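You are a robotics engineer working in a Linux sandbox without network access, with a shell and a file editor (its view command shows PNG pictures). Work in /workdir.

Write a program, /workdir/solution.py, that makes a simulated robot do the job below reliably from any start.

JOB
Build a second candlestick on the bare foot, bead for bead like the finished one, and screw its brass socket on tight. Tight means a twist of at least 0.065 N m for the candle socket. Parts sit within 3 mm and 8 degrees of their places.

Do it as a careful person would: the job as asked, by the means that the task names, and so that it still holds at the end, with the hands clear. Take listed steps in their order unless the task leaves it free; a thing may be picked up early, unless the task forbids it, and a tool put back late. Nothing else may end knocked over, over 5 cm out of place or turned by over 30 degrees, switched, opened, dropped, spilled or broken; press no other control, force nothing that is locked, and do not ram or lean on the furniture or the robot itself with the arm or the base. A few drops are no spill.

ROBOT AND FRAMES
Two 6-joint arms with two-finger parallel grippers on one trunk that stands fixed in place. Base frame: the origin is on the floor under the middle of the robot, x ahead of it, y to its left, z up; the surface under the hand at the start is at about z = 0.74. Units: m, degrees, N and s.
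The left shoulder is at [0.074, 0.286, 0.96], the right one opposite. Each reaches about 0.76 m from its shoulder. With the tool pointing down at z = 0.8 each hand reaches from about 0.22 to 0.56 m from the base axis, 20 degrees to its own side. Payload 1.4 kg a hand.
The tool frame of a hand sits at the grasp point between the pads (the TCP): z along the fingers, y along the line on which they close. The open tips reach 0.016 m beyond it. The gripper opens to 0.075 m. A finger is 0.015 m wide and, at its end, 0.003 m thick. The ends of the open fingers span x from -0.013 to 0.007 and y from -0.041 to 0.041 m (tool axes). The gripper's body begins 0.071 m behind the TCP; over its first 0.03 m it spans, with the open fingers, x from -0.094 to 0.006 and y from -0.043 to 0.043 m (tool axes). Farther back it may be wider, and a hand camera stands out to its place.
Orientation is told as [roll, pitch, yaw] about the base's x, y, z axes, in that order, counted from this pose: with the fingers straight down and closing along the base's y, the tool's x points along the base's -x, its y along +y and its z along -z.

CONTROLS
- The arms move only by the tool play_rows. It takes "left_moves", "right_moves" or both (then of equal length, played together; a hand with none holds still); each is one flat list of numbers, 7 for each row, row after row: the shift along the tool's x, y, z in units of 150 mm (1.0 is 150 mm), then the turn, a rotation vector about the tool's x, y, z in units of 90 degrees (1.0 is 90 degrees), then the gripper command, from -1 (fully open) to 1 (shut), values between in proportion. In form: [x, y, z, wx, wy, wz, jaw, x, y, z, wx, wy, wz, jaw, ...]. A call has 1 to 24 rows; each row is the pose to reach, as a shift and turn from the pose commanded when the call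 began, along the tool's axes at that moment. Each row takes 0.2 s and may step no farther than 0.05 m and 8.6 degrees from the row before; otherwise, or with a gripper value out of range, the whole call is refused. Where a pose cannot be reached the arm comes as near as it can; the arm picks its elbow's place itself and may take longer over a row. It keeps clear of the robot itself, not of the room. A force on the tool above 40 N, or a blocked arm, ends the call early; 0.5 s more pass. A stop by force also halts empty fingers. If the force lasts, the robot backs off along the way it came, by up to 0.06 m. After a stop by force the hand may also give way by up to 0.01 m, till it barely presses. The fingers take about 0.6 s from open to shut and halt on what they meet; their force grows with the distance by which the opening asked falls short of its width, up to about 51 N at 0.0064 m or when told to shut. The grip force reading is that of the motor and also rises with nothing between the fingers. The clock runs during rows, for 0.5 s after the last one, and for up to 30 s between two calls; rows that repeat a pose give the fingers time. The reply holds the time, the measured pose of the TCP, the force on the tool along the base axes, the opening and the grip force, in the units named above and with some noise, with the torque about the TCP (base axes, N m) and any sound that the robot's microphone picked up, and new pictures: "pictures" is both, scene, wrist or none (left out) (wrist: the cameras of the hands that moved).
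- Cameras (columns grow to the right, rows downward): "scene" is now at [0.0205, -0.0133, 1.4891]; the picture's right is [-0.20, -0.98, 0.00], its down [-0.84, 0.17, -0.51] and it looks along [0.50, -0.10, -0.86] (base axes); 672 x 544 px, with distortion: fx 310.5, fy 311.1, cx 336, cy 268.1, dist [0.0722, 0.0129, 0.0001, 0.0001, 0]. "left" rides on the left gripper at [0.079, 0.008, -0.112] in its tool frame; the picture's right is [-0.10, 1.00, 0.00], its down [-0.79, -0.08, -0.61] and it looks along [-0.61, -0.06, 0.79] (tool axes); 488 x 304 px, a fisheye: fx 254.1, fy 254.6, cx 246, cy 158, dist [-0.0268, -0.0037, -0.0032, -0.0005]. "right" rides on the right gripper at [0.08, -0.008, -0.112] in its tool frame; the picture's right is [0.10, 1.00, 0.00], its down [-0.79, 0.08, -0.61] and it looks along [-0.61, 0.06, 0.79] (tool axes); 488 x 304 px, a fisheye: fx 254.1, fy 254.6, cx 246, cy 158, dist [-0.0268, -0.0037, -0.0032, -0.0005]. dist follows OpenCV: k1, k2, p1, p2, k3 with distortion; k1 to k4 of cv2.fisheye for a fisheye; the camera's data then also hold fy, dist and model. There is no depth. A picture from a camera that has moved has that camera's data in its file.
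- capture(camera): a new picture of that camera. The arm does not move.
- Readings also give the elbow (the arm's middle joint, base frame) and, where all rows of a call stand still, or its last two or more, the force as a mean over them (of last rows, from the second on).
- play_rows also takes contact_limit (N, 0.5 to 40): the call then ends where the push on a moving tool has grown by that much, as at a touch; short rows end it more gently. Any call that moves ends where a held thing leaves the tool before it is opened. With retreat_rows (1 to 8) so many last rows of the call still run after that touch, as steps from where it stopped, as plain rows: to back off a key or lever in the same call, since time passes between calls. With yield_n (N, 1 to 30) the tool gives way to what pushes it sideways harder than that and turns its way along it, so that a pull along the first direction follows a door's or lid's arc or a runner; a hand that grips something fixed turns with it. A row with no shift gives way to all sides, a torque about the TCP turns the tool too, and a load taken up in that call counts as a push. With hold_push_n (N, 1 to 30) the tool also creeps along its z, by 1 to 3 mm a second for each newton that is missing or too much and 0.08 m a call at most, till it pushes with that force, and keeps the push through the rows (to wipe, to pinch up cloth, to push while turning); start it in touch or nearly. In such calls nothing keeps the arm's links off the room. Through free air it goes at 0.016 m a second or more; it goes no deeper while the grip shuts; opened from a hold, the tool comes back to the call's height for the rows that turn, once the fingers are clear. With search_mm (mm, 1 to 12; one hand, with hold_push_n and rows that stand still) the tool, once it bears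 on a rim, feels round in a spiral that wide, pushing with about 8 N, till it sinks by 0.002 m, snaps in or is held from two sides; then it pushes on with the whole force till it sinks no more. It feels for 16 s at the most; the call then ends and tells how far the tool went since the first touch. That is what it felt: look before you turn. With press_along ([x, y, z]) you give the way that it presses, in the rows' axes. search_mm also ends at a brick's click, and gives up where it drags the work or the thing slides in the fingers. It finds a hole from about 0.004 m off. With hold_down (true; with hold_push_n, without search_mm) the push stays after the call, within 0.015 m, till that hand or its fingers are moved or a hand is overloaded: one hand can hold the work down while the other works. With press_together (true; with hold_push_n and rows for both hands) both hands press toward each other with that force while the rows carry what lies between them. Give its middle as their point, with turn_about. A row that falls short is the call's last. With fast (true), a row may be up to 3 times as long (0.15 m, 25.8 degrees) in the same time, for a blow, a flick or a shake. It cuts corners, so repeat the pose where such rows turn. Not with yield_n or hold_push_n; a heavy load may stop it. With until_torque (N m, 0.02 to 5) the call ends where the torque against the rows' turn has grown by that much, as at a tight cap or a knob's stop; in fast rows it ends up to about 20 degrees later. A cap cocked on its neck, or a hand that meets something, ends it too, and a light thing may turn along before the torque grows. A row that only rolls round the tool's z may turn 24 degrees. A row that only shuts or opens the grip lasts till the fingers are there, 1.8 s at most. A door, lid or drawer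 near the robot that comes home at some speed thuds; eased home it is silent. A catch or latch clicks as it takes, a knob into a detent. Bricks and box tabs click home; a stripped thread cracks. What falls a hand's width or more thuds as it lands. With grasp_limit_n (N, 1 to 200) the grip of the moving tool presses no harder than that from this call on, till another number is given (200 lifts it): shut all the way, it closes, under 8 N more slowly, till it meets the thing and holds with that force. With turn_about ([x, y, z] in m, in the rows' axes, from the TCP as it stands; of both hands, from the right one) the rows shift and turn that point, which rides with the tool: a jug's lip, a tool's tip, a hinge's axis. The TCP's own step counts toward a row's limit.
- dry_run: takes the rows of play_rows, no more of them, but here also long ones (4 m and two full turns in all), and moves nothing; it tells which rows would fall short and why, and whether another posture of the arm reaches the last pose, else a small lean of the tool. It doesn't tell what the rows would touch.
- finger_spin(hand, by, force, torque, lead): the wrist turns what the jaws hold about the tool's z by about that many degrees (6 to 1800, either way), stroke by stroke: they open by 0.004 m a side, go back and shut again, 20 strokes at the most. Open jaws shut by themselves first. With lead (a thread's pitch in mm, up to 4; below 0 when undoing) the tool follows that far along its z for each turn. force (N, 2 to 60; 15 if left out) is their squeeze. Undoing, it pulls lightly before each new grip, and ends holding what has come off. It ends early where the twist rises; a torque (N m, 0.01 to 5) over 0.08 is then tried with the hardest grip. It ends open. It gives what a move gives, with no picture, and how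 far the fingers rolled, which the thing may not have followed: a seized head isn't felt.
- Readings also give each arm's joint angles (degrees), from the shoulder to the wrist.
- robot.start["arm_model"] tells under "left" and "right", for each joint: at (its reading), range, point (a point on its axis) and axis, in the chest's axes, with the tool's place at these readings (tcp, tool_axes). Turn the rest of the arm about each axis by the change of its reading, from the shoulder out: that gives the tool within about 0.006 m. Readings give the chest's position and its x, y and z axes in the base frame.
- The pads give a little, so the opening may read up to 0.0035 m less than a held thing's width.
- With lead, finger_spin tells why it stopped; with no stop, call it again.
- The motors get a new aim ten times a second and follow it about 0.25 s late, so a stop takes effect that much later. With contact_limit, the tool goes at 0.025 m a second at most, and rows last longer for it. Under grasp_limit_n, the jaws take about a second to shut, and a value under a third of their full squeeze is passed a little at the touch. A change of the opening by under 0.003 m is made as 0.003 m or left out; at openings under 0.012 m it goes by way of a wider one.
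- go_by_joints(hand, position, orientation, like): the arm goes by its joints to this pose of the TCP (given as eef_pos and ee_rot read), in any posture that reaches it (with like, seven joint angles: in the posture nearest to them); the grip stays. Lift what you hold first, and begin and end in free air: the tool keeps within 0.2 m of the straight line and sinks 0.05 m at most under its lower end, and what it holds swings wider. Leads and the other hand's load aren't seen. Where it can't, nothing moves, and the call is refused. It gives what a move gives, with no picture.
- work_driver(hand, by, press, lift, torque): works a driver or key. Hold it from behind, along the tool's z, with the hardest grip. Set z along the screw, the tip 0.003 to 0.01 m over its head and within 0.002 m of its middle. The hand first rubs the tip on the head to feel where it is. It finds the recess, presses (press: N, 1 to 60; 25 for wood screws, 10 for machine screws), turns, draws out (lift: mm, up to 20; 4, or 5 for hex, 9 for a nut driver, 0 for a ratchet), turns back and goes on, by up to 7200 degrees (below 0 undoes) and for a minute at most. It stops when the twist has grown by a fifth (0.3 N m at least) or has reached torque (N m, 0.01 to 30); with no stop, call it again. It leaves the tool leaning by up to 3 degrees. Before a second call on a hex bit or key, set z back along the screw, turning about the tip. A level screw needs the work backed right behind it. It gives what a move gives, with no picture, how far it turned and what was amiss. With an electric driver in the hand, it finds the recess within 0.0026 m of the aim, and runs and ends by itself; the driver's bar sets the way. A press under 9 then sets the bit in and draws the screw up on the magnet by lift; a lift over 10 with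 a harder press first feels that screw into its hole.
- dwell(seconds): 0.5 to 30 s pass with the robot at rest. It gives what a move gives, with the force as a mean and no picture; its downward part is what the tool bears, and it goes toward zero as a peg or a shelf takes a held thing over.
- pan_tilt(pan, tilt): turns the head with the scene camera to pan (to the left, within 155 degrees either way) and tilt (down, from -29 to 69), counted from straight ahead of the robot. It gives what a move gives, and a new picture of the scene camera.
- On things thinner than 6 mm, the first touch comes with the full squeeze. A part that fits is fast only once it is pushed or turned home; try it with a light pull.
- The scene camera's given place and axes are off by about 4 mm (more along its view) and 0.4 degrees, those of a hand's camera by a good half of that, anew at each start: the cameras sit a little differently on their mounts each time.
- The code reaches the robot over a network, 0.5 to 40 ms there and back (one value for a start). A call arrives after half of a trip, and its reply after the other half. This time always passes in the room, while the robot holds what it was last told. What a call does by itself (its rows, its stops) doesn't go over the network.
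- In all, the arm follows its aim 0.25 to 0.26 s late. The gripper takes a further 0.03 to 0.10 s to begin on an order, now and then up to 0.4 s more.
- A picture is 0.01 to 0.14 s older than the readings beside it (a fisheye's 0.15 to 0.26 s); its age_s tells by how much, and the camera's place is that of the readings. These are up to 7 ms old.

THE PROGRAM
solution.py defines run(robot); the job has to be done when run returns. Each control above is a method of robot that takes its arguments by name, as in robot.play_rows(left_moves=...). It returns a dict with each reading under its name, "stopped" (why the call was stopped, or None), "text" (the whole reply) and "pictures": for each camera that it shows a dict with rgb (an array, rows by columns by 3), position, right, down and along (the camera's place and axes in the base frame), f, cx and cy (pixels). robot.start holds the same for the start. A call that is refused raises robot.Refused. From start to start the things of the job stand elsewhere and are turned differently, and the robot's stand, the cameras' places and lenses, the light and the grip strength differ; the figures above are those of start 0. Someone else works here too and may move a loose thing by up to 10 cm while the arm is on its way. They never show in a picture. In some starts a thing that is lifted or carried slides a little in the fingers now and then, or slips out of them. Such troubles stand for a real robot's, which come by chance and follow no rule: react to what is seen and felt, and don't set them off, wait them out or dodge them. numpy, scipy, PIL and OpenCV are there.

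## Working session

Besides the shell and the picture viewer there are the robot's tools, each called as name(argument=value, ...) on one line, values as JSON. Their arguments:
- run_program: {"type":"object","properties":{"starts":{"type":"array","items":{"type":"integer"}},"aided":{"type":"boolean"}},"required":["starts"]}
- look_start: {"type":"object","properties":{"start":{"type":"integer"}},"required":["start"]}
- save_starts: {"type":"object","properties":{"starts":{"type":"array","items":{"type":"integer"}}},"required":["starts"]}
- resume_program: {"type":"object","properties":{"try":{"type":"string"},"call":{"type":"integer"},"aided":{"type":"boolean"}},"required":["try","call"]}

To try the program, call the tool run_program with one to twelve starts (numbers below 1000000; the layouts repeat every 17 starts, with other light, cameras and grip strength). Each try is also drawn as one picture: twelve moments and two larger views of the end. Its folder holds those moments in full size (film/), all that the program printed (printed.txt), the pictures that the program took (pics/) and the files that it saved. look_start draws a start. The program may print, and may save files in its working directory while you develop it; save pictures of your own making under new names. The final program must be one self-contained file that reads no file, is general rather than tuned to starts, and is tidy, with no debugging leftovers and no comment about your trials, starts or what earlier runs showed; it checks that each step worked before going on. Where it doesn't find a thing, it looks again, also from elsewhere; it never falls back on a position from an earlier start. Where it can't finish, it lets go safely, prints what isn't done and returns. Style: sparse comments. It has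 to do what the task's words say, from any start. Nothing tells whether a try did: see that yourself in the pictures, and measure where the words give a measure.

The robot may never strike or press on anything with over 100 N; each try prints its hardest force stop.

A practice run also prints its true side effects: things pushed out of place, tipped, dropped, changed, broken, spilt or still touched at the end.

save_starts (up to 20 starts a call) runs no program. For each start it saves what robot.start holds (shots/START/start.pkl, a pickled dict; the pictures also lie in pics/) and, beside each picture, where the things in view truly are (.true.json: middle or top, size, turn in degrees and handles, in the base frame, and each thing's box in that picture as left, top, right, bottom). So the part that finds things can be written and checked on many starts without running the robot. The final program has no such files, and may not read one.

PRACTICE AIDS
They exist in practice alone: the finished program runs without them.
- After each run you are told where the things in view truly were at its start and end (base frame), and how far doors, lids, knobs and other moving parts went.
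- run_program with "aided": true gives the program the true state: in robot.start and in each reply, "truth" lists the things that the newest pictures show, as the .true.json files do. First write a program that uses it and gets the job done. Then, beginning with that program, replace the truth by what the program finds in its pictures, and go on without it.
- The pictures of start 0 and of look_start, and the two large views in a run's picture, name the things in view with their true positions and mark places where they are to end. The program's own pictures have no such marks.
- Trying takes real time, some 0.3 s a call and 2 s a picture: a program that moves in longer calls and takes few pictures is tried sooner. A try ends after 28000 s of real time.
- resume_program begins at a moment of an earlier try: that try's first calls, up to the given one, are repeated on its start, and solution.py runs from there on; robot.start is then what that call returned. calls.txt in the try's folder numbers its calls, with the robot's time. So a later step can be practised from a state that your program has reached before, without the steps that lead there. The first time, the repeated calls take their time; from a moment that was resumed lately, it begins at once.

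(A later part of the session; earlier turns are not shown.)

```bash
cd /workdir && cat src/base.py src/pose.py src/space.py src/arm.py
```

```text
import contextlib
import copy
import itertools
import math

import cv2
import numpy as np
from scipy.optimize import least_squares
from scipy.sparse.csgraph import dijkstra
from scipy.spatial.transform import Rotation

UP = np.array([0.0, 0.0, 1.0])
FINGERS_DOWN = np.diag([-1.0, 1.0, -1.0])
JAW_SPAN = 0.075
FINGER_END = 0.016
TABLE, BOARD = 0.74, 0.75


class Trouble(Exception):
    """A step did not work out."""


def norm(v):
    return np.linalg.norm(v, axis=-1)


def unit(v):
    v = np.asarray(v, float)
    return v / np.maximum(norm(v), 1e-12)[..., None]


def rot(vec):
    return Rotation.from_rotvec(vec).as_matrix()


def rotvec(R):
    return Rotation.from_matrix(R).as_rotvec()


def angle(a, b):
    return math.degrees(math.acos(np.clip(unit(a) @ unit(b), -1, 1)))


def across(v, axis):
    return v - (v @ axis) * axis


def frame_of(axis):
    """Two unit vectors square to the axis and to each other."""
    u = unit(np.cross(axis, np.eye(3)[np.argmin(np.abs(axis))]))
    return u, np.cross(axis, u)


def turn_between(a, b):
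    axis = np.cross(unit(a), unit(b))
    return rot(unit(axis) * math.atan2(norm(axis), unit(a) @ unit(b)))


def turns(axis, angles):
    c, s = np.cos(angles), np.sin(angles)
    i, j = (axis + 1) % 3, (axis + 2) % 3
    R = np.zeros(np.shape(angles) + (3, 3))
    R[..., axis, axis], R[..., i, i], R[..., j, j], R[..., j, i], R[..., i, j] = 1, c, c, s, -s
    return R


def tool_axes(yaw, lean=0.0, roll=0.0):
    """Axes of a tool that points down, leans its fingers forward by lean and is then turned by yaw."""
    return turns(2, np.radians(yaw)) @ turns(1, -np.radians(lean)) @ turns(0, np.radians(roll)) @ FINGERS_DOWN


class Kinematics:
    """Closed-form kinematics of one arm's six moving joints, sized from the robot's own model.

    errors holds the offsets of the joint readings (degrees) and the shift (mm) and tilt (degrees) of the arm's root.
    """

    def __init__(self, start, side):
        model = start['arm_model'][side]
        at, points, axes, self.limits = (np.delete(np.array(model[key], float), 2, 0)
                                         for key in ('at', 'point', 'axis', 'range'))
        R, t, pts, dirs = np.eye(3), np.zeros(3), [], []
        for point, axis, change in zip(points, axes, np.radians([0, 0, 90, 90, 90, 0] - at)):
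            pts.append(R @ point + t)
            dirs.append(R @ axis)
            step = rot(unit(axis) * change)
            t = R @ (point - step @ point) + t
            R = R @ step
        tcp, fore = R @ model['tcp'] + t, pts[3] - pts[2]
        self.sign = np.sign([dirs[0][2], dirs[4][0], dirs[5][2]])
        self.root = np.array(start['chest position']) + [pts[0][0], pts[0][1], pts[1][2]]
        self.offset, self.upper = pts[1][0] - pts[0][0], pts[2][2] - pts[1][2]
        self.fore, self.bend = math.hypot(fore[0], fore[2]), math.atan2(fore[2], fore[0])
        self.wrist = pts[3][2] - pts[4][2]
        self.hand = np.array([pts[5][0] - tcp[0], 0.0, pts[4][2] - tcp[2]])
        self.set_errors(np.zeros(12))

    def set_errors(self, errors):
        self.offsets, self.base, self.tilt = errors[:6], self.root + errors[6:9] / 1000, rot(np.radians(errors[9:12]))

    def chain(self, q):
        """TCP, tool axes, and the elbow, the two wrist joints and the last link's forward axis."""
        q = np.moveaxis(np.radians(q + self.offsets), -1, 0)
        turret, pitch = self.tilt @ turns(2, q[0] * self.sign[0]), q[1] + q[2] + q[3] - math.pi
        out, up, slope = turret[..., 0], turret[..., 2], self.bend + math.pi / 2 - q[1] - q[2]
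        link = turret @ turns(1, pitch)
        elbow = self.base + out * (self.offset + self.upper * np.sin(q[1]))[..., None] \
            + up * (self.upper * np.cos(q[1]))[..., None]
        upper = elbow + self.fore * (out * np.cos(slope)[..., None] + up * np.sin(slope)[..., None])
        lower = upper - self.wrist * link[..., 2]
        R = link @ turns(0, (q[4] - math.pi / 2) * self.sign[1]) @ turns(2, q[5] * self.sign[2]) @ FINGERS_DOWN
        return lower + R @ self.hand, R, (elbow, upper, lower, link[..., 0])

    def pose(self, q):
        return self.chain(q)[:2]

    def solve(self, p, R):
        """Joint angles for a pose, and the margin to the nearest limit in degrees (negative if out of reach)."""
        lower, R = (p - R @ self.hand - self.base) @ self.tilt, self.tilt.T @ R
        az = math.atan2(lower[1], lower[0])
        out, side = np.array([math.cos(az), math.sin(az), 0]), np.array([-math.sin(az), math.cos(az), 0])
        z = R[:, 2]
        swing, pitch = math.asin(np.clip(z @ side, -1, 1)), math.atan2(-(z @ out), -z[2])
        x0 = math.sin(pitch) * UP - math.cos(pitch) * out
        roll = math.atan2(-np.linalg.det([x0, R[:, 0], z]), x0 @ R[:, 0])
        upper = lower + self.wrist * (math.sin(pitch) * out + math.cos(pitch) * UP)
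        r, h = upper @ out - self.offset, upper[2]
        span = math.hypot(r, h)
        inner = math.acos(np.clip((self.upper ** 2 + self.fore ** 2 - span ** 2) / (2 * self.upper * self.fore), -1, 1))
        lift = math.atan2(r, h) - math.asin(min(1, self.fore * math.sin(inner) / span))
        fold = math.pi + self.bend - inner
        q = np.degrees([az * self.sign[0], lift, fold, pitch + math.pi - lift - fold,
                        math.pi / 2 + swing * self.sign[1], roll * self.sign[2]]) - self.offsets
        gaps = np.minimum(q - self.limits[:, 0], self.limits[:, 1] - q)
        return q, min(gaps.min(), (180 - math.degrees(inner)) / 2 - 6)

    def bearing(self, p):
        return math.degrees(math.atan2(p[1] - self.base[1], p[0] - self.base[0]))

    def distance(self, p):
        return norm((p - self.base)[..., :2])

    def jacobian(self, q):
        """Change of TCP (m) and of tool orientation (rad, base axes) per degree of each joint."""
        p, R = self.pose(q + np.vstack([np.zeros(6), 0.01 * np.eye(6)]))
        return np.hstack([p[1:] - p[0], rotvec(R[1:] @ R[0].T)]).T / 0.01

    def weight(self, q, load=0.0):
        """The torque that holds each joint against gravity, as the degrees of aim that its motor needs for it."""
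        p, R, (elbow, upper, lower, _) = self.chain(q[..., None, :] + np.vstack([np.zeros(6), 0.01 * np.eye(6)]))
        moment = 1.25 * elbow[..., 2] - 1.13 * upper[..., 2] + 2.93 * lower[..., 2] + R[..., 2, :] @ [-0.0046, 0, 0.0675]
        moment = moment + load * p[..., 2]
        return 9.81 * (moment[..., 1:] - moment[..., :1]) / math.radians(0.01) / np.radians([80, 80, 80, 10, 10, 10])


def spread_axes(count):
    z = 1 - 2 * (np.arange(count) + 0.5) / count
    turn = np.arange(count) * math.pi * (3 - math.sqrt(5))
    return np.column_stack([np.sqrt(1 - z * z) * np.cos(turn), np.sqrt(1 - z * z) * np.sin(turn), z])


def opening_marks(body, view, axes):
    """For each of the axes, how well the openings that it would show are borne out by dark spots."""
    level = cv2.GaussianBlur(view.light @ np.float32(np.array(COLOURS[body.shape.colour][3]) + 0.3), (0, 0), 1.0)
    side = unit(np.cross(axes, [0.6, 0.8, 0.01]))
    ring = CIRCLE[::9] @ np.stack([side, np.cross(axes, side)], 1)
    marks = 0
    for radius, height in body.shape.openings:
        centres = body.p + height * axes
        at = np.float32(view.project(np.concatenate([centres[:, None], centres[:, None] + (radius + 0.003) * ring], 1)))
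        shades = cv2.remap(level, at[..., 0], at[..., 1], cv2.INTER_LINEAR)
        round_it = np.sort(shades[:, 1:], 1)[:, 1]
        facing = (unit(view.p - centres) * axes).sum(1) * np.sign(height)
        dark = np.clip((round_it - shades[:, 0]) / np.maximum(np.median(shades[:, 1:], 1), 0.02), -0.2, 0.7)
        marks = marks + np.clip((facing - 0.25) / 0.25, 0, 1) * (dark - 0.2)
    return marks


def likely_axes(body, found):
    """Axes of the body that suit the outlines of its patches and their dark spots, the best first."""
    axes = spread_axes(1600)[:1600 if body.kind == 'socket' else 800]
    shifts = np.column_stack([CIRCLE[::2], np.ones(len(CIRCLE[::2]))])
    costs = 0
    for patch in found:
        ways = CIRCLE[::2] @ np.array(frame_of(patch.sight))
        seen = (patch.rays @ ways.T / (patch.rays @ patch.sight)[:, None]).max(0) * norm(body.p - patch.view.p)
        along, profile = axes @ ways.T, body.shape.profile[:, :, None, None]
        misses = seen - (profile[:, 0] * np.sqrt(1 - along ** 2) + profile[:, 1] * along).max(0)
        misses -= misses @ shifts @ np.linalg.pinv(shifts)
        costs = costs + np.log(1 + (misses ** 2).mean(1) / 0.0004 ** 2) - 2.5 * opening_marks(body, patch.view, axes)
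    chosen = []
    for _ in range(3):
        chosen.append(axes[costs.argmin()])
        costs[(axes @ chosen[-1] if body.kind == 'socket' else np.abs(axes @ chosen[-1])) > 0.92] = np.inf
    return chosen


def patch_of(body, view, others):
    """The patch of the body's colour that lies nearest to where it should show."""
    alike = [other for other in others if other.shape.colour == body.shape.colour or other.kind == 'stack']
    found = [(patch, *patch.at(body.p[2])) for patch in patches(view, colour_masks(view)[body.shape.colour] & ~paint(view, alike, 0.002))]
    found = [(norm(p - body.p), patch) for patch, p, radius in found if 0.55 < radius / body.shape.radius < 1.45]
    miss, patch = min(found, key=lambda pair: pair[0], default=(1, None))
    return patch if miss < 0.025 else None


def find_pose(body, views, others):
    """The place and axis of a loose part in close views, as a new body; None if it is not there any more."""
    found = [patch_of(body, view, others) for view in views]
    if found[-1] is None:
        return None
    found = [patch for patch in found if patch]
    rows = [np.eye(3) - np.outer(patch.sight, patch.sight) for patch in found]
    wanted = [row @ patch.view.p for row, patch in zip(rows, found)]
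    p = np.linalg.lstsq(np.vstack(rows + [0.1 * UP]), np.concatenate(wanted + [[0.1 * body.p[2]]]), rcond=None)[0]
    views, trials = [patch.view for patch in found], []
    for axis in [UP] + likely_axes(Body(body.kind, p), found):
        trial = fit(Body(body.kind, p, axis, 0.004, 0.25), views, (6, 4, 2.5, 1.5) if body.kind == 'socket' else (4, 2.5, 1.5), others=others)
        trial.merit = trial.score + 0.2 * np.mean([opening_marks(trial, view, trial.axis[None]) for view in views])
        trials.append(trial)
    return max(trials, key=lambda trial: trial.merit)


# a finger's sections from its end to its root: z, x of its back, thickness; its front lies at x = 0.007
FINGER = np.array([(0.016, -0.002, 0.003), (0.006, -0.009, 0.006), (-0.004, -0.016, 0.010),
                   (-0.017, -0.030, 0.016), (-0.034, -0.048, 0.025), (-0.056, -0.088, 0.035)])


def hand_blocks(gap):
    """Corners of convex blocks, in tool axes, that hide things from the hand's camera."""
    blocks = [[(x, y, z) for x in (-0.1, 0.008) for y in (-0.06, 0.06) for z in (-0.066, -0.1)]]
    for side in (-1, 1):
        sections = [[(x, side * (gap / 2 + y), z) for x in (0.007, back) for y in (0, thick)] for z, back, thick in FINGER]
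        blocks += [sum(sections[:3], []), sum(sections[2:], [])]
    return [np.array(block) for block in blocks]


def hand_balls(gap):
    """Balls (x, y, z, radius) in tool axes that cover the fingers, the gripper's body and its camera."""
    balls = []
    for z, back, thick in FINGER:
        front, z = 0.007 - thick / 2, min(z, FINGER_END - thick / 2)
        for x in np.linspace(back, front, 2 + int((front - back) / thick / 1.2)):
            balls += [(x, side * (gap + thick) / 2, z, thick / 2) for side in (-1, 1)]
    balls += [(x, y, -0.088, 0.019) for x in (-0.078, -0.044, -0.011) for y in (-0.045, -0.015, 0.015, 0.045)]
    balls += [(-0.044, 0, z, 0.036) for z in (-0.115, -0.145, -0.175)] + [(-0.082, 0, -0.11, 0.02)]
    balls += [(x, 0, -0.127, 0.012) for x in (0.0, 0.02, 0.04, 0.06)] + [(0.084, 0, -0.118, 0.022)]
    return np.array(balls)


def load_balls(body):
    if body.kind != 'foot':
        return np.append(body.p, body.shape.size)[None]
    return np.array([[*p, 0.011] for p in body.ring(0.039, -0.077)[::4]] + [[*body.at(h), 0.018] for h in (-0.066, -0.04, -0.01)])


def arm_balls(kin, q, gap, load=None):
    """Centres (poses, balls, 3) and radii of balls that cover an arm from the elbow on."""
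    p, R, (elbow, upper, lower, forward) = kin.chain(np.atleast_2d(q))
    hand = hand_balls(gap) if load is None else np.vstack([hand_balls(gap), load])
    links = [elbow + (upper - elbow) * t for t in np.linspace(0, 1, 7)]
    links += [lower + 0.07 * forward, (upper + lower) / 2 + 0.045 * forward]
    centres = np.concatenate([np.stack(links, 1), p[:, None] + hand[:, :3] @ R.transpose(0, 2, 1)], 1)
    return centres, np.concatenate([np.full(len(links), 0.042), hand[:, 3]])


class Obstacles:
    """Upright cylinders (x, y, top, radius, margin), the other arm's balls, the ground and the robot's own trunk."""

    def __init__(self, posts, balls=None, ground=0.0, off_trunk=0.0):
        self.posts, self.balls, self.ground, self.off_trunk = np.array(posts, float).reshape(-1, 5), balls, ground, off_trunk

    def room(self, centres, radii):
        """Clearance beyond the margins, for each pose."""
        x, y, z = np.moveaxis(centres, -1, 0)
        gaps = np.minimum(z - self.ground, np.maximum(x - 0.155, z - 0.905) - self.off_trunk)
        gaps = np.minimum(gaps, np.hypot(x + 0.03, y) - 0.09)
        for side in (-0.3, 0.3):
            gaps = np.minimum(gaps, np.maximum(np.hypot(x - 0.06, y - side) - 0.07, z - 1.03))
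        for px, py, top, radius, margin in self.posts:
            out, over = np.hypot(x - px, y - py) - radius, z - top
            gaps = np.minimum(gaps, np.where((out > 0) & (over > 0), np.hypot(out, over), np.maximum(out, over)) - margin)
        room = (gaps - radii).min(-1)
        if self.balls is not None:
            others, sizes = self.balls
            big, large = radii > 0.004, sizes > 0.004
            a, b = centres[:, big], others[large]
            apart = np.sqrt(np.maximum((a ** 2).sum(-1)[..., None] + (b ** 2).sum(-1) - 2 * a @ b.T, 0))
            room = np.minimum(room, (apart - radii[big, None] - sizes[large]).min((1, 2)) - 0.015)
        return room


JOINT_LEVER = np.array([0.40, 0.35, 0.33, 0.24, 0.17, 0.10]) * math.pi / 180


def between(a, b, step):
    count = 1 + int(norm((b - a) * JOINT_LEVER) / step)
    return a + (b - a) * np.linspace(0, 1, count + 1)[:, None]


class Route:
    """Looks for joint waypoints from a to b that keep room(q) above spare; near the ends their own room will do."""

    def __init__(self, kin, a, b, room, spare):
        self.kin, self.ends, self.room, self.spare = kin, np.array([a, b]), room, spare
        self.short = np.minimum(room(self.ends) - spare, 0) - 0.0005
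        self.rng = np.random.default_rng()

    def free_part(self, a, b):
        """The steps from a towards b as far as they are free, and whether they arrive."""
        steps = between(a, b, 0.012)
        near = np.clip(1.5 - norm((steps[:, None] - self.ends) * JOINT_LEVER) / 0.04, 0, 1)
        blocked = self.room(steps[1:]) < self.spare + (self.short * near[1:]).min(1)
        return (steps[:blocked.argmax() + 1], False) if blocked.any() else (steps, True)

    def guess(self, near):
        """A pose to try: one with the hand shifted from that given, mostly upward, or one with its joints shaken."""
        while True:
            if self.rng.random() < 0.6:
                p, R = self.kin.pose(near)
                q, margin = self.kin.solve(p + self.rng.normal([-0.02, 0, 0.06], 0.07), rot(self.rng.normal(0, 0.25, 3)) @ R)
            else:
                q, margin = near + self.rng.normal(size=6) * [20, 15, 20, 20, 10, 25], 90
            if margin > 2 and q[2] > 30 and ((q > self.kin.limits[:, 0] + 3) & (q < self.kin.limits[:, 1] - 3)).all():
                return q

    def grow(self, tries):
        """Grows a tree of ways from each end till they meet."""
        trees = [[[end]] for end in self.ends]
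        for turn in range(tries):
            target = self.guess(trees[turn % 2][self.rng.integers(len(trees[turn % 2]))][-1])
            for tree in trees[::1 - turn % 2 * 2]:
                way = tree[norm((np.array([way[-1] for way in tree]) - target) * JOINT_LEVER).argmin()]
                steps, arrived = self.free_part(way[-1], target)
                if len(steps) < 3 and not arrived:
                    break
                target = steps[-1 if arrived else -2]
                tree.append(way + [target])
            if arrived:
                return trees[0][-1] + trees[1][-1][-2::-1]
        return None

    def shorten(self, way):
        for _ in range(50):
            i, j = sorted(self.rng.choice(len(way) - 1, 2, replace=False))
            a, b = (way[k] + (way[k + 1] - way[k]) * self.rng.random() for k in (i, j))
            if self.free_part(a, b)[1]:
                way = way[:i + 1] + [a, b] + way[j + 1:]
        return way


def find_way(kin, a, b, room, spares=(0.012, 0.0)):
    """Joint waypoints from a to b: the straight way if it is free, else a way round with as much to spare as can be found."""
    if Route(kin, a, b, room, 0.0).free_part(a, b)[1]:
        return [a, b]
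    for spare in spares:
        route = Route(kin, a, b, room, spare)
        ways = [route.shorten(way) for way in itertools.islice(iter(lambda: route.grow(400), None), 3)]
        if ways:
            return min(ways, key=lambda way: norm(np.diff(way, axis=0) * JOINT_LEVER).sum())
    return None


def flex(torque):
    """How far play and twist put each link from its motor's reading."""
    play = [0.18, 0.18, 0.18, 0.19, 0.18, 0.1] * np.tanh(torque / [0.11, 0.11, 0.11, 2.0, 0.85, 0.85])
    return -play - torque * [0.05, 0.05, 0.02, 0.02, 0.03, 0.0]


class Arm:
    """Moves one arm in joint space and makes up for the friction and the play of each joint.

    q holds the angles of the links, aim those that the motors were last told.
    """

    def __init__(self, robot, side):
        self.robot, self.side = robot, side
        self.plain, self.kin = Kinematics(robot.start, side), Kinematics(robot.start, side)
        self.friction = np.array([[0.42, 0.45, 0.8, 1.1, 1.0, 0.8], [-0.42, -0.55, -1.1, -0.95, -1.0, -0.8]])
        self.jaw, self.gap, self.aim = -1.0, JAW_SPAN, None
        self.read(robot.start)
        self.lens = View(robot.start['pictures'][side])
        p, R = self.plain.pose(self.motor)
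        self.mount = R.T @ (self.lens.p - p), R.T @ self.lens.R
        self.gains, self.parked = 1.0, False
        self.held, self.source, self.burden = None, None, 0.0
        out = 1 if side == 'left' else -1
        self.home = self.plain.solve(np.array([0.22, 0.48 * out, 1.0]), tool_axes(30 * out, 10))[0]
        self.aside = self.plain.solve(np.array([0.31, 0.34 * out, 0.98]), tool_axes(0, 10))[0]
        self.set_errors(ARM_USUAL)

    def set_errors(self, errors):
        """Those of Kinematics, then the shift (mm) and turn (degrees) of the camera on its mount."""
        self.errors = errors
        self.kin.set_errors(errors[:12])
        self.eye, self.eye_axes = self.mount[0] + errors[12:15] / 1000, self.mount[1] @ rot(np.radians(errors[15:]))

    def camera(self, q):
        p, R = self.kin.pose(q)
        return p + R @ self.eye, R @ self.eye_axes

    def pixels(self, q, points):
        """Where points (poses, n, 3) show in the hand's camera at the poses q."""
        p, R = self.camera(q)
        return self.lens.lens((points - p[:, None]) @ R)

    def balls(self, q, gap=None, held=None):
        held = held or self.held
        return arm_balls(self.kin, q, gap or self.gap, held and load_balls(held))

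    def hulls(self, gap):
        return [hull_of(self.lens.lens((block - self.eye) @ self.eye_axes)) for block in hand_blocks(gap)]

    def look(self):
        view = View(self.play(self.aim[None], pictures='wrist')['pictures'][self.side], self.gains)
        view.arm, view.q, view.gap = self, self.q, self.width
        return self.place(view)

    def place(self, view):
        view.p, view.R = self.camera(view.q)
        view.covered = self.hulls(view.gap)
        return view

    def read(self, reply):
        p = np.array(reply[self.side + '_eef_pos'], float)
        R = Rotation.from_euler('xyz', reply[self.side + '_ee_rot'], degrees=True).as_matrix() @ FINGERS_DOWN
        q = np.delete(np.array(reply[self.side + '_joint angles'], float), 2)
        p0, R0 = self.plain.pose(q)
        weight = np.array([1e4] * 3 + [500] * 3)
        lhs = np.vstack([self.plain.jacobian(q) * weight[:, None], 15 * np.eye(6)])
        rhs = np.concatenate([np.concatenate([p - p0, rotvec(R @ R0.T)]) * weight, np.zeros(6)])
        self.motor = q + np.linalg.lstsq(lhs, rhs, rcond=None)[0]
        self.q = self.motor + flex(self.plain.weight(q) + (0 if self.aim is None else self.aim - self.motor))
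        self.width = reply[self.side + '_grip_width']
        self.reply = reply
        return reply

    def take_aim(self):
        """Makes the commanded pose a known one again."""
        self.aim = np.clip(self.motor, self.kin.limits[:, 0] + 1, self.kin.limits[:, 1] - 1)
        p, R = self.plain.pose(self.aim)
        rpy = Rotation.from_matrix(R @ FINGERS_DOWN).as_euler('xyz', degrees=True)
        self.read(self.robot.go_by_joints(hand=self.side, position=p.tolist(), orientation=rpy.tolist(),
                                          like=np.insert(self.aim, 2, 0).tolist()))

    def leads(self, q):
        """How far the aim must be ahead of each link to move it forward, and to move it back."""
        weight = self.plain.weight(q, self.burden)[..., None, :]
        push = self.friction + np.abs(weight) * [[0, 0.16, 0, 0, 0, 0], [0, -0.22, 0, -0.05, 0, 0]]
        return push - flex(weight + push) + weight - self.plain.weight(q)[..., None, :]

    def play(self, aims, jaws=None, **options):
        aims = np.clip(aims, self.kin.limits[:, 0] + 0.3, self.kin.limits[:, 1] - 0.3)
        jaws = np.broadcast_to(self.jaw if jaws is None else jaws, len(aims))
        for first in range(0, len(aims), 24):
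            part = slice(first, first + 24)
            (p0, R0), (p, R) = self.plain.pose(self.aim), self.plain.pose(aims[part])
            rows = np.column_stack([(p - p0) @ R0 / 0.15, rotvec(R0.T @ R) / (math.pi / 2), jaws[part]])
            reply = self.robot.play_rows(**{self.side + '_moves': rows.ravel().tolist()}, **options)
            short = reply['stopped'] or 'out of reach' in reply['text']
            self.aim, self.jaw = None if short else aims[part][-1], float(jaws[part][-1])
            self.read(reply)
            if short:
                if 'left the tool' in str(reply['stopped']):
                    self.forget_load()
                self.take_aim()
                raise Trouble('the %s arm was stopped: %s' % (self.side, reply['stopped'] or 'out of reach'))
        return reply

    def follow(self, way, speed=0.025, rest=2, free=True, **options):
        """Goes through joint waypoints at up to speed metres a row; in free air it learns the friction."""
        way = np.array(way)
        dense = np.vstack([way[:1]] + [between(a, b, 0.002)[1:] for a, b in zip(way, way[1:])])
        p, R = self.kin.pose(dense)
        turn = np.degrees(norm(rotvec(R[1:] @ R[:-1].transpose(0, 2, 1))))
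        rows = np.maximum.reduce([norm(np.diff(p, axis=0)) / speed, turn / min(5.5, speed * 300),
                                  np.abs(np.diff(dense, axis=0)).max(1) / 7])
        clock = np.concatenate([[0], np.cumsum(rows + 1e-9)])
        count = int(clock[-1]) + 3
        pace = np.minimum(np.minimum(np.arange(1, count + 1), np.arange(count, 0, -1)), 3.0)
        ticks = np.cumsum(pace) / pace.sum() * clock[-1]
        path = np.stack([np.interp(ticks, clock, joint) for joint in dense.T], 1)
        lead, held, aims = self.aim - self.q, self.q.copy(), []
        for q, leads in zip(path, self.leads(path)):
            moving = np.abs(q - held) > 0.06
            wanted = np.where(moving, np.where(q > held, *leads), lead)
            while np.abs(wanted - lead).sum() > 2.5:
                lead = lead + (wanted - lead) * 2.5 / np.abs(wanted - lead).sum()
                aims.append(held + lead)
            lead, held = wanted, np.where(moving, q, held)
            aims.append(held + lead)
        reply = self.play(np.array(aims + aims[-1:] * rest), **options)
        last = path[-1] - path[max(-4, -len(path))]
        for joint in np.nonzero((np.abs(last) > 0.4) & (np.abs(last) < 6) & (free and rest > 0 and not self.burden))[0]:
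            self.friction[int(last[joint] < 0), joint] += 0.3 * np.clip(held - self.q, -0.5, 0.5)[joint]
        return reply

    def settle(self, goal, slack=0.15, tries=4):
        """Works each joint to within slack degrees of the goal and leaves it at rest in its dead band."""
        extra, leads = np.zeros(6), self.leads(goal)
        for _ in range(tries):
            miss, before = goal - self.q, self.q
            off = np.abs(miss) > slack
            if not off.any():
                break
            aim = np.where(off, goal + np.where(miss > 0, *leads) + np.sign(miss) * extra, self.q + leads.mean(0))
            self.play(np.array([(self.aim + aim) / 2, aim, aim]))
            extra = np.where(off & (np.abs(self.q - before) < 0.07), extra + 0.15, 0)

    def nudge(self, point, shift, axes):
        """Shifts a point of the tool along two axes by the wrist alone, whose joints make the finest steps."""
        jacobian = self.kin.jacobian(self.q)
        slopes = axes @ (jacobian[:3] + np.cross(jacobian[3:].T, self.kin.pose(self.q)[1] @ point).T)[:, 3:]
        step = np.linalg.solve(slopes.T @ slopes + np.eye(3) * 0.0003 ** 2, slopes.T @ axes @ shift)
        self.settle(self.q + np.concatenate([np.zeros(3), step]), np.array([9, 9, 9, 0.12, 0.15, 0.3]), 3)

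    def home_in(self, p, R):
        """Goes straight to a pose and works off what is left; gives the last miss in the tool's axes."""
        goal = self.glide(p, R)
        for tries_left in range(4, -1, -1):
            miss = (p - self.kin.pose(self.q)[0]) @ R
            note('homing', miss * 1000, (goal - self.q).round(1))
            if abs(miss[2]) > 0.002 and tries_left > 1:
                self.settle(goal, np.array([9, 0.2, 0.3, 9, 9, 9]), 1)
            elif norm(miss[:2]) > 0.0015 and tries_left:
                self.nudge(np.zeros(3), R @ miss, R.T[:2])
            else:
                return miss

    def relax(self):
        """Lets each joint rest where it is."""
        aim = self.q + self.leads(self.q).mean(0)
        self.play(np.linspace(self.aim, aim, 3 + int(np.abs(aim - self.aim).sum() / 2))[1:])

    def grip(self, gap, rows=3, **options):
        self.gap = gap
        return self.play(np.array([self.aim] * rows), 1 - 2 * gap / JAW_SPAN, **options)

    def forget_load(self):
        self.held, self.burden = None, 0.0

    def release(self, gap):
        self.forget_load()
        self.relax()
        self.grip(gap, 4)

    def line(self, p, R=None, start=None):
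        """Joint waypoints along a straight line of the TCP, or None if it leaves the arm's reach."""
        p0, R0 = self.kin.pose(self.q if start is None else start)
        turn = np.zeros(3) if R is None else rotvec(R @ R0.T)
        count = 2 + int(norm(p - p0) / 0.008 + norm(turn) / 0.08)
        way = [self.kin.solve(p0 + (p - p0) * t, rot(turn * t) @ R0) for t in np.linspace(0, 1, count)]
        return [q for q, _ in way] if min(margin for _, margin in way[1:]) > 0 else None

    def glide(self, p, R=None, speed=0.008, **options):
        way = self.line(p, R)
        if way is None:
            raise Trouble('the %s arm cannot go straight there' % self.side)
        self.follow(way, speed, **options)
        return way[-1]

    def carried(self):
        """What the hand holds, in the base frame."""
        return self.held.moved(*self.kin.pose(self.q))
```

```bash
cd /workdir && cat src/grasp.py src/cell.py
```

```text
HOVER = 0.045


def grip_width(kind):
    return {'foot': 0.005, 'socket': 0.028}.get(kind, 2 * SHAPES[kind].radius)


def held_at(kind, lean):
    """Where a body is to lie in the tool's axes, as deep between the pads as its underside allows."""
    height, floor = {'foot': (0.03, 0.03), 'socket': (0.01, 0.012)}.get(kind, (0.0, SHAPES[kind].half - 0.002))
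    sin, cos = math.sin(math.radians(lean)), math.cos(math.radians(lean))
    axis = np.array([-sin, 0, -cos])
    depth = np.clip((floor - 0.005 * abs(sin)) / max(cos, 0.1), 0.0025 if abs(lean) < 45 else 0.0045,
                    {'foot': 0.014, 'socket': 0.011}.get(kind, 0.0085))
    return Body(kind, np.array([0.003 - 0.3 * depth, 0, FINGER_END - depth]) - height * axis, axis)


def lean_of(held):
    return math.degrees(math.atan2(-held.axis[0], -held.axis[2]))


class Grip:
    """A way to take a body. The fingers close square to its axis, unless the grip is askew."""

    def __init__(self, arm, body, R, lean, askew):
        self.arm, self.R, self.lean, self.askew = arm, R, lean, askew
        self.held = held_at(body.kind, lean)
        if askew:
            self.held.axis = R.T @ body.axis * -np.sign(R[:, 2] @ body.axis)
        self.width = 2 * body.shape.below(np.roll(self.held.axis, 1)) if askew else grip_width(body.kind)

    def pose(self, body, back=0.0):
        axis = self.R @ self.held.axis
        R = self.R if self.askew else turn_between(axis, body.axis * np.sign(body.axis @ axis)) @ self.R
        return body.p - R @ self.held.p - back * R[:, 2], R


def clearances(arm, bench, q, gap, skip, leaning=None, tall=0.004):
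    """The least room between the hand and the things, and between the hand and the ground."""
    centres, radii = arm_balls(arm.kin, np.array(q), gap)
    radii = radii + 0.003 * (radii > 0.0115)
    things = Obstacles(bench.posts(0.0, tall, skip))
    return things.room(centres, radii).min(), (bench.over_ground(centres, leaning) - radii).min()


def find_grips(arm, bench, body, leans, askew=False):
    """All ways in which the arm can take the body, each with a cost for how awkward it is."""
    grips = []
    leaning = body if body.kind in ('spacer', 'white') and 5 < body.tilt() < 65 else None
    upper = body.axis * (1 if body.kind == 'socket' else np.sign(body.axis[2] + 1e-9))
    axes = [UP] if askew else [upper, -upper] if body.kind in BEADS and body.tilt() > 30 else [upper]
    for axis, lean, yaw in itertools.product(axes, leans, arm.kin.bearing(body.p) + np.arange(0, 360, 10)):
        R = turn_between(UP + [1e-9, 0, 0], axis) @ tool_axes(yaw, lean)
        slant = angle(R[:, 2], -UP)
        if slant > 60 or askew and 0.65 < abs(R[:, 1] @ body.axis) < 0.97:
            continue
        grip = Grip(arm, body, R, lean, askew)
        q, margins = zip(*(arm.kin.solve(*grip.pose(body, back)) for back in (0, 0.02, HOVER)))
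        if min(margins) < 2:
            continue
        strain = slant / 60 + max(0, 8 - min(margins)) / 6 + abs(q[0][5]) / 200 + abs(q[0][4] - 90) / 60
        options = []
        for spare, price in ((0.024, 0), (0.014, 0.4), (0.008, 1.4)):
            gap = grip.width + spare + 0.01 * (body.kind == 'foot')
            room, floor = clearances(arm, bench, q, gap, [body], leaning)
            if room > 0.001 and floor > -0.0005:
                options.append((strain + price + max(0, 0.01 - room) / 0.003 + max(0, 0.001 - floor) / 0.001, gap))
        if options:
            grip.cost, grip.gap = min(options)
            grips.append(grip)
    return grips


def over_rod(foot, held, R, height):
    """The tool's pose, turned about as R, with the held part in line with the rod and its underside that high over the tip."""
    R = turn_between(R @ held.axis, foot.axis) @ R
    return foot.at(TIP + height) - R @ held.at(-held.shape.half), R


def rod_depth(bench, held):
    """How far down the rod the hand can bring a part, before its seat or before the rod meets the gripper's body."""
    room = (held.at(-held.shape.half)[2] + 0.06) / max(-held.axis[2], 0.1)
    return min(TIP - bench.top() - 0.002, room, 0.1)


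def rod_approach(arm, bench, held):
    """The cost and the tool's axes of the easiest way to bring the held part down the rod; None if there is none."""
    ways = []
    for yaw in range(-90, 91, 15):
        R = tool_axes(arm.kin.bearing(bench.foot.p) + yaw, lean_of(held))
        q, margins = zip(*(arm.kin.solve(*over_rod(bench.foot, held, R, height)) for height in (0.03, 0, -rod_depth(bench, held))))
        if min(margins) > 2.5:
            room = min(clearances(arm, bench, q, grip_width(held.kind) + 0.012, [bench.foot]))
            if room > 0.008:
                ways.append((max(0, 8 - min(margins)) / 4 + abs(yaw) / 120 + abs(q[1][4] - 90) / 30 + max(0, 0.02 - room) / 0.01, R))
    return min(ways, key=lambda way: way[0], default=None)


def resting_cost(body):
    """How far from a sure stand a body is if it is let go in this attitude; lying down is second best."""
    tilt = body.tilt()
    if tilt < body.shape.topple - 8:
        return tilt / 15
    return 5 + (90 - tilt) / 30 if body.kind in BEADS else 5 + tilt / 30


def set_down_pose(arm, bench, held, spots, skip):
    """The cheapest way to set the held body on one of the spots (x, y, z, cost), as (cost, position, axes)."""
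    lean = float(np.clip(lean_of(held), -30, 45))
    slants = [(resting_cost(held.moved(0, tool_axes(0, slant))), slant) for slant in (lean, 45, 38, 30, 15, 0, -15, -23, -30)]
    choices = sorted((spot[3] + cost, k, slant) for k, spot in enumerate(spots) for cost, slant in slants)
    for cost, k, slant in choices[:1500]:
        spot = spots[k, :3]
        for yaw in (0, 25, -25, 50, -50, 80, -80):
            R = tool_axes(arm.kin.bearing(spot) + yaw, slant)
            R = turn_between(R @ held.axis, UP) @ R if angle(R @ held.axis, UP) < 7 else R
            p = spot + held.shape.below(R @ held.axis) * UP - R @ held.p
            if arm.kin.solve(p, R)[1] < 4:
                continue
            q, margins = zip(*(arm.kin.solve(at, R) for at in (p, p + 0.07 * UP, p - HOVER * R[:, 2])))
            room, floor = clearances(arm, bench, q, grip_width(held.kind) + 0.02, skip, tall=0.025)
            if min(margins) > 3 and room > 0.008 and floor > -0.0015:
                return cost, p, R
    return None


def stroke_range(arm, foot):
    """The widest range of yaws, up to 200 degrees, through which the arm can turn its upright hand over the rod."""
    p = foot.at(TIP + 0.02)
    yaws = arm.kin.bearing(p) + np.arange(-130, 131, 5)
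    free = [min(arm.kin.solve(p + h * UP, tool_axes(yaw))[1] for h in (0.0, 0.04)) > 3 for yaw in yaws]
    runs = [[yaw for yaw, _ in run] for ok, run in itertools.groupby(zip(yaws, free), lambda pair: pair[1]) if ok]
    low, high = max(((run[0], run[-1]) for run in runs), key=np.ptp, default=(0, 0))
    spare = max(high - low - 200, 0) / 2
    return low + spare, high - spare


class Cell:
    """The two arms and what they know of the work top: moving about and looking."""

    def __init__(self, robot):
        self.robot, self.bench = robot, None
        self.arms = [Arm(robot, 'left'), Arm(robot, 'right')]
        self.rng = np.random.default_rng(0)
        self.doubt = 0.02

    def other(self, arm):
        return self.arms[1 - self.arms.index(arm)]

    def loads(self):
        return [arm.carried() for arm in self.arms if arm.held]

    def room(self, arm, skip=()):
        """The function that tells how much room the arm has, beyond the margins for travel."""
        centres, radii = self.other(arm).balls(self.other(arm).q)
        low = 0.012 + self.doubt
        obstacles = Obstacles(self.bench.posts(low, low + 0.01, skip), (centres[0], radii), BOARD + low, 0.012)
        return lambda q: obstacles.room(*arm.balls(q))

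    def try_travel(self, arm, goal, skip=(), **options):
        self.park(self.other(arm))
        way = find_way(arm.kin, arm.q, goal, self.room(arm, skip))
        if way is not None:
            arm.parked = False
            arm.follow(way, **options)
        return way is not None

    def travel(self, arm, goal, skip=(), **options):
        if not self.try_travel(arm, goal, skip, **options):
            raise Trouble('the %s arm finds no free way' % arm.side)

    def park(self, arm):
        if not arm.parked:
            goal = arm.aside if arm.held else arm.home
            way = [arm.q, goal] if self.bench is None else find_way(arm.kin, arm.q, goal, self.room(arm), (0.012, 0.0, -0.008))
            if way is None:
                raise Trouble('the %s arm finds no way back' % arm.side)
            arm.follow(way, 0.035, rest=0)
            arm.parked = True

    def scene_view(self, picture):
        view = View(picture, self.gains)
        view.p, view.R = self.scene.p, self.scene.R
        return view

    def survey(self):
        for arm in self.arms:
            self.park(arm)
        view = self.scene_view(self.robot.capture(camera='scene')['pictures']['scene'])
        self.bench.update(view, self.loads())

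    def get_bearings(self):
        """Looks over the work top and learns how far the arms' readings and the cameras' places are off."""
        for arm in self.arms:
            arm.set_errors(ARM_USUAL)
            arm.take_aim()
            self.park(arm)
        picture = self.robot.pan_tilt(pan=0, tilt=58)['pictures']['scene']
        self.gains = white_balance([View(picture)])
        self.scene = View(picture, self.gains)
        self.bench = Bench(self.scene)
        marks = np.array([body.p for body in self.bench.things if body.kind != 'socket'])
        views = []
        for arm in self.arms:
            own = []
            self.park(self.other(arm))
            for q in telling_poses(arm, marks, self.room(arm), 9):
                self.travel(arm, q, speed=0.035)
                own.append(arm.look())
            arm.gains = white_balance(own)
            for view in own:
                view.balance(arm.gains)
            arm.tips = find_fingertips(arm, own)
            views += own
        calibration = Calibration(self.arms, self.scene)
        calibration.learn(views)
        note('calibration', calibration.miss, calibration.count)
        tag('errors', errors=[a.errors for a in self.arms], gains=[a.gains for a in self.arms], scene=(self.scene.p, self.scene.R))
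        if calibration.miss > 1.5:
            raise Trouble('the cameras do not agree')
        self.bench, self.doubt = Bench(self.scene), 0.0

    def vantage(self, arm, points, distance, dip, unlike=(), behind=()):
        """A pose from which the points show from about that distance and dip, along another line than those given."""
        centre, room = points.mean(0), self.room(arm)
        poses, costs, sights = [], [], []
        for _ in range(500):
            R = tool_axes(arm.kin.bearing(centre) + self.rng.uniform(-75, 75), 62 - dip + self.rng.uniform(-20, 35))
            sight = R @ arm.eye_axes @ unit([self.rng.uniform(-0.4, 0.4), self.rng.uniform(-0.42, 0.1), 1])
            far = distance * self.rng.uniform(0.9, 1.8)
            q, margin = arm.kin.solve(centre - far * sight - R @ arm.eye, R)
            if margin > 4:
                poses.append(q), sights.append(far * sight)
                costs.append(3 * far / distance + abs(90 - angle(sight, -UP) - dip) / 15 + 2 * norm((q - arm.q) * JOINT_LEVER)
                             + sum(max(0, 35 - angle(sight, other)) for other in unlike) / 10)
        if not poses:
            return None
        poses, sights = np.array(poses), np.array(sights)
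        lines = centre - sights[:, None] * np.linspace(0.2, 1, 12)[:, None]
        screens = Obstacles(self.bench.posts(-0.01, 0.0, behind))
        costs = np.array(costs) + 6 * (screens.room(lines, 0.018 * np.linspace(1, 0.2, 12)) < 0)
        costs += 20 * (1 - in_sight(arm, arm.pixels(poses, points[None]), arm.gap, 8).mean(1)) + 100 * (room(poses) < 0.002)
        return poses[costs.argmin()] if costs.min() < 100 else None

    def look_at(self, body, distance, dip, earlier=(), arm=None):
        """A picture of the body by the nearer hand that can take one."""
        if body.kind == 'foot':
            points = np.vstack([body.ring(0.03, -0.08)[::18]] + [body.ring(0.012, h)[::18] for h in np.linspace(-0.05, 0.11, 6)])
        else:
            points = body.p + np.vstack([np.eye(3), -np.eye(3)]) * body.shape.size * 1.2
        first = arm or min(self.arms, key=lambda arm: arm.kin.distance(body.p) + 0.05 * arm.parked)
        for arm in (first, first, self.other(first)):
            goal = self.vantage(arm, points, distance, dip, [body.p - view.p for view in earlier], [body])
            if goal is not None and self.try_travel(arm, goal, speed=0.03):
                return arm.look()
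        raise Trouble('no hand can get a look at the ' + body.kind)

    def search(self, kind):
        """Looks with the hands' cameras behind the candlesticks and then all over the work top for a loose part."""
        bench = self.bench
        places = [stand.p + 0.09 * unit(across(stand.p - self.scene.p, UP)) for stand in (bench.model, bench.foot)]
        places += [(x, y) for y in (0.3, 0.0, -0.3) for x in (0.28, 0.5)]
        for place in places:
            if any(body.kind == kind for body in bench.things):
                break
            with contextlib.suppress(Trouble):
                bench.add_from(self.look_at(Body(kind, [*place[:2], BOARD]), 0.25, 55), sought=kind)
            note('searched', np.array(place), [body.kind for body in bench.things])
        parts = [body for body in bench.things if body.kind == kind]
        if not parts:
            raise Trouble('the %s part is not to be seen' % kind)
        return parts
```

```bash
cd /workdir && cat src/handle.py
```

```text
FOOT_MASS = 0.5
LEANS = range(-90, 91, 10)


class Handling(Cell):
    """Examining, taking and setting down the parts."""

    detours = 0

    def examine_stand(self, rough, dips):
        bench, views = self.bench, []
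        for dip in dips:
            views.append(self.look_at(rough, 0.22, dip, views, views[-1].arm if views else None))
        others = bench.things + (bench.threaded() if rough is bench.foot else [])
        stand = find_stand(rough, views, bench.desk, others, rough is bench.foot)
        note('stand', stand.p, stand.tilt(), stand.score, versus(stand))
        if stand.score < 0.45:
            raise Trouble('a foot is not where it was seen')
        return bench.rest(stand, views, others), views

    def examine(self, rough):
        """The exact pose of a loose part."""
        bench, views = self.bench, []
        for dip in (42, 60):
            views.append(self.look_at(rough, 0.165, dip, views, views[-1].arm if views else None))
            body = find_pose(rough, views, bench.others(rough))
            if body is None:
                bench.things.remove(rough)
                raise Trouble('the %s part is not where it was seen' % rough.kind)
            if body.tilt() < 6 and body.score > 0.55 and bench.is_level(body):
                break
        bench.things[bench.things.index(rough)] = body
        bench.rest(body, views, bench.others(body))
        bench.add_from(views[-1])
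        note('examined', body.kind, len(views), body.p, body.tilt(), body.score, versus(body))
        return body

    def screwing_arms(self):
        return [arm for arm in self.arms if np.ptp(stroke_range(arm, self.bench.foot)) >= 85]

    def builders(self, kind):
        """The arms that can put on such a part if it stands upright."""
        if kind == 'socket':
            return self.screwing_arms()
        return [arm for arm in self.arms if any(rod_approach(arm, self.bench, held_at(kind, lean)) for lean in (0, 20))]

    def can_put_on(self, arm, held):
        if held.kind == 'foot' or abs(held.axis[1]) > 0.15 or not -35 < lean_of(held) < 26:
            return None
        if held.kind == 'socket' and (abs(lean_of(held)) > 6 or arm not in self.screwing_arms()):
            return None
        return rod_approach(arm, self.bench, held)

    def spots_for(self, body):
        """Free places (x, y, z, cost) where the body would be handier."""
        bench = self.bench
        spots = bench.free_spots(body.shape.radius, 0.02, [body])
        far = np.array([arm.kin.distance(spots) for arm in self.arms])
        if body.kind == 'foot':
            cost = 40 * np.maximum(far.min(0) - 0.37, 0) + 20 * np.maximum(0.27 - far.min(0), 0)
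            cost += 15 * np.maximum(far.max(0) - 0.46, 0) + 100 * (far.min(0) > 0.395)
            cost += sum(np.maximum(0.17 - norm((spots - thing.p)[:, :2]), 0) * (10 if bench.is_level(thing) else 40) for thing in bench.things)
        else:
            reach = far[[self.arms.index(arm) for arm in self.builders(body.kind) or self.arms]]
            cost = (30 * np.maximum(np.abs(reach - 0.36) - 0.05, 0) + 100 * (reach > 0.455)).min(0)
            cost += 30 * np.maximum(0.29 - spots[:, 0], 0)
        cost += 2 * norm((spots - body.p)[:, :2]) + 40 * np.maximum(0.05 - bench.free_room(spots, [body]) + body.shape.radius, 0)
        return np.column_stack([spots, cost])[np.argsort(cost)[:120]]

    def choose_grip(self, body):
        """The grip that leads most surely to the rod: straight on to it if possible, else by a handier place."""
        bench, spots, outcomes, best = self.bench, self.spots_for(body), {}, None
        grips = [grip for arm in self.arms for grip in find_grips(arm, bench, body, (20, 30, 40, 45) if body.kind == 'foot' else LEANS)]
        if body.kind in ('blue', 'purple', 'orange', 'green', 'black') and body.tilt() > 30:
            grips += [grip for arm in self.arms for grip in find_grips(arm, bench, body, range(-30, 46, 15), True)]
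        for grip in sorted(grips, key=lambda grip: grip.cost + 8 * grip.askew):
            key = grip.arm, grip.lean, grip.askew
            if best and grip.cost + 8 * grip.askew > best.total:
                break
            if key not in outcomes:
                direct = not grip.askew and self.can_put_on(grip.arm, grip.held)
                if direct:
                    outcomes[key] = direct[0] + abs(grip.lean) / 20
                else:
                    down = set_down_pose(grip.arm, bench, grip.held, spots, [body])
                    outcomes[key] = down[0] + 4 + 4 * grip.askew if down else np.inf
            grip.total = grip.cost + outcomes[key] + self.rng.uniform(0, 0.1 + 0.6 * max(self.detours - 2, 0))
            best = grip if grip.total < (best.total if best else 100) else best
        if best is None:
            raise Trouble('there is no way to take the %s part' % body.kind)
        return best

    def hover(self, grip, body):
        """Brings the open hand before the body and sees that it is still there, with room for the fingers."""
        bench, arm = self.bench, grip.arm
        self.park(self.other(arm))
        arm.grip(grip.gap)
        self.travel(arm, arm.kin.solve(*grip.pose(body, HOVER))[0], [body] if body.kind == 'foot' else [])
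        view = arm.look()
        others = bench.things + bench.threaded() if body.kind == 'foot' else bench.others(body)
        seen = refit(body, view, others, 0.02)
        note('hover', (seen.p - body.p) * 1000, seen.score)
        if seen.score < 0.25 or norm(seen.p - body.p) > 0.014:
            raise Trouble('the %s part is not where it was seen' % body.kind)
        body.p = seen.p
        bench.add_from(view)
        if clearances(arm, bench, [arm.kin.solve(*grip.pose(body))[0]], grip.gap, [body])[0] < -0.003:
            raise Trouble('something lies in the way of the fingers')

    def close_on(self, grip, body):
        arm, (p, R) = grip.arm, grip.pose(body)
        try:
            if norm(arm.home_in(p, R)) > 0.0055:
                raise Trouble('the fingers do not get round the %s part' % body.kind)
            note('at grip', (arm.kin.pose(arm.q)[0] - p) @ R * 1000)
            arm.grip(0.0, 7, grasp_limit_n=50 if body.kind == 'foot' else 18)
            note('closed', arm.width, grip.width, arm.reply[arm.side + '_finger_force'])
            if not max(grip.width - (0.012 if grip.askew else 0.0045), 0.002) < arm.width < grip.width + 0.003:
                raise Trouble('the fingers missed the %s part' % body.kind)
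        except Trouble:
            self.let_go(arm, grip.gap)
            raise
        p, R = arm.source = arm.kin.pose(arm.q)
        arm.held, arm.gap = grip.held, arm.width
        arm.held.p = R.T @ (body.p - p) * [1, 0, 1]

    def take(self, body):
        """Picks the body up and gives the arm that holds it."""
        grip = self.choose_grip(body)
        arm = grip.arm
        note('grip', body.kind, arm.side, grip.lean, grip.askew, grip.gap, grip.cost, grip.total)
        try:
            self.hover(grip, body)
            self.close_on(grip, body)
        finally:
            body.examined = False
        if body.kind == 'foot':
            arm.burden = FOOT_MASS
        else:
            self.bench.things.remove(body)
        p, R = arm.source
        height = 0.06 if body.kind == 'foot' else 0.04
        lifts = [p + height * UP - back * across(R[:, 2], UP) for back in (0, 0.03, 0.06)] + [p - HOVER * R[:, 2]]
        arm.glide(next((top for top in lifts if arm.line(top)), lifts[-1]), speed=0.01)
        self.check_hold(arm, arm.look(), True)
        return arm

    def check_hold(self, arm, view, fresh=False):
        """Measures how the part lies in the fingers."""
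        held = arm.held
        if arm.width < (0.002 if held.kind == 'foot' else 0.007):
            arm.forget_load()
            raise Trouble('the %s part has slipped out' % held.kind)
        if abs(arm.width - arm.gap) > 0.004:
            arm.gap = arm.width
            raise Trouble('the %s part has turned in the fingers' % held.kind)
        own = copy.copy(view)
        own.p, own.R = arm.eye, arm.eye_axes
        own.dull = held.shape.colour == 'brass'
        middle, level = np.array([0.0, 1.0, 0.0]), unit(np.cross([0, 1, 0], arm.kin.pose(arm.q)[1][2]))
        trials = [fit(Body(held.kind, held.p, held.axis, 0.001, 0.03), [own], (3, 2, 1.5), [(middle, 0.0, 0.0004)]),
                  fit(Body(held.kind, held.p, held.axis, 0.005, 0.1), [own], (10, 7, 4, 2.5, 1.5),
                      [(middle, 0.0, 0.0004), (level, level @ held.p, 0.0012)])]
        if trials[1].score > trials[0].score + 0.15:
            arm.held = trials[1]
        elif fresh or norm(across(trials[0].p - held.p, unit(held.p - own.p))) > 0.0004:
            arm.held = trials[0]
        note('held', arm.held.p * 1000, lean_of(arm.held), arm.held.axis[1], [round(t.score, 2) for t in trials], arm.width, versus(arm.carried()))

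    def let_go(self, arm, gap):
        """Opens the fingers and draws them back."""
        arm.release(gap)
        p, R = arm.kin.pose(arm.q)
        backs = [p - back * R[:, 2] for back in (HOVER, 0.03, 0.015)] + [p + 0.02 * UP]
        arm.glide(next((back for back in backs if arm.line(back)), p), speed=0.012)

    def set_down(self, arm):
        """Sets the held part on a handy free spot, or else back where it was taken."""
        bench, held = self.bench, arm.held
        self.detours += 1
        skip = [bench.foot] if held.kind == 'foot' else []
        down = set_down_pose(arm, bench, held, self.spots_for(bench.foot if skip else arm.carried()), skip)
        for p, R in ([down[1:]] if down else []) + [arm.source]:
            if self.try_travel(arm, arm.kin.solve(p + (0.06 if skip else 0.04) * UP, R)[0], skip, speed=0.015):
                break
        else:
            raise Trouble('there is no way to set the %s part down' % held.kind)
        note('set down', down and down[0], p, held.moved(p, R).tilt())
        view = arm.look()
        self.check_hold(arm, view)
        bench.add_from(view, self.loads())
        before, now = held.moved(p, R), arm.held.moved(p, R)
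        if p is not arm.source[0] and bench.free_room(now.at(-now.shape.half)[None], skip)[0] < now.shape.radius:
            raise Trouble('the spot for the %s part is not free' % held.kind)
        try:
            arm.glide(p + (before.lowest() - now.lowest() - (0.002 if skip else 0.0)) * UP, R, 0.006)
            note('down', (arm.kin.pose(arm.q)[0] - p) * 1000, versus(arm.carried()))
        finally:
            if skip:
                bench.foot = now
            else:
                bench.things.append(now)
            self.let_go(arm, grip_width(held.kind) + (0.03 if skip else 0.016))
```

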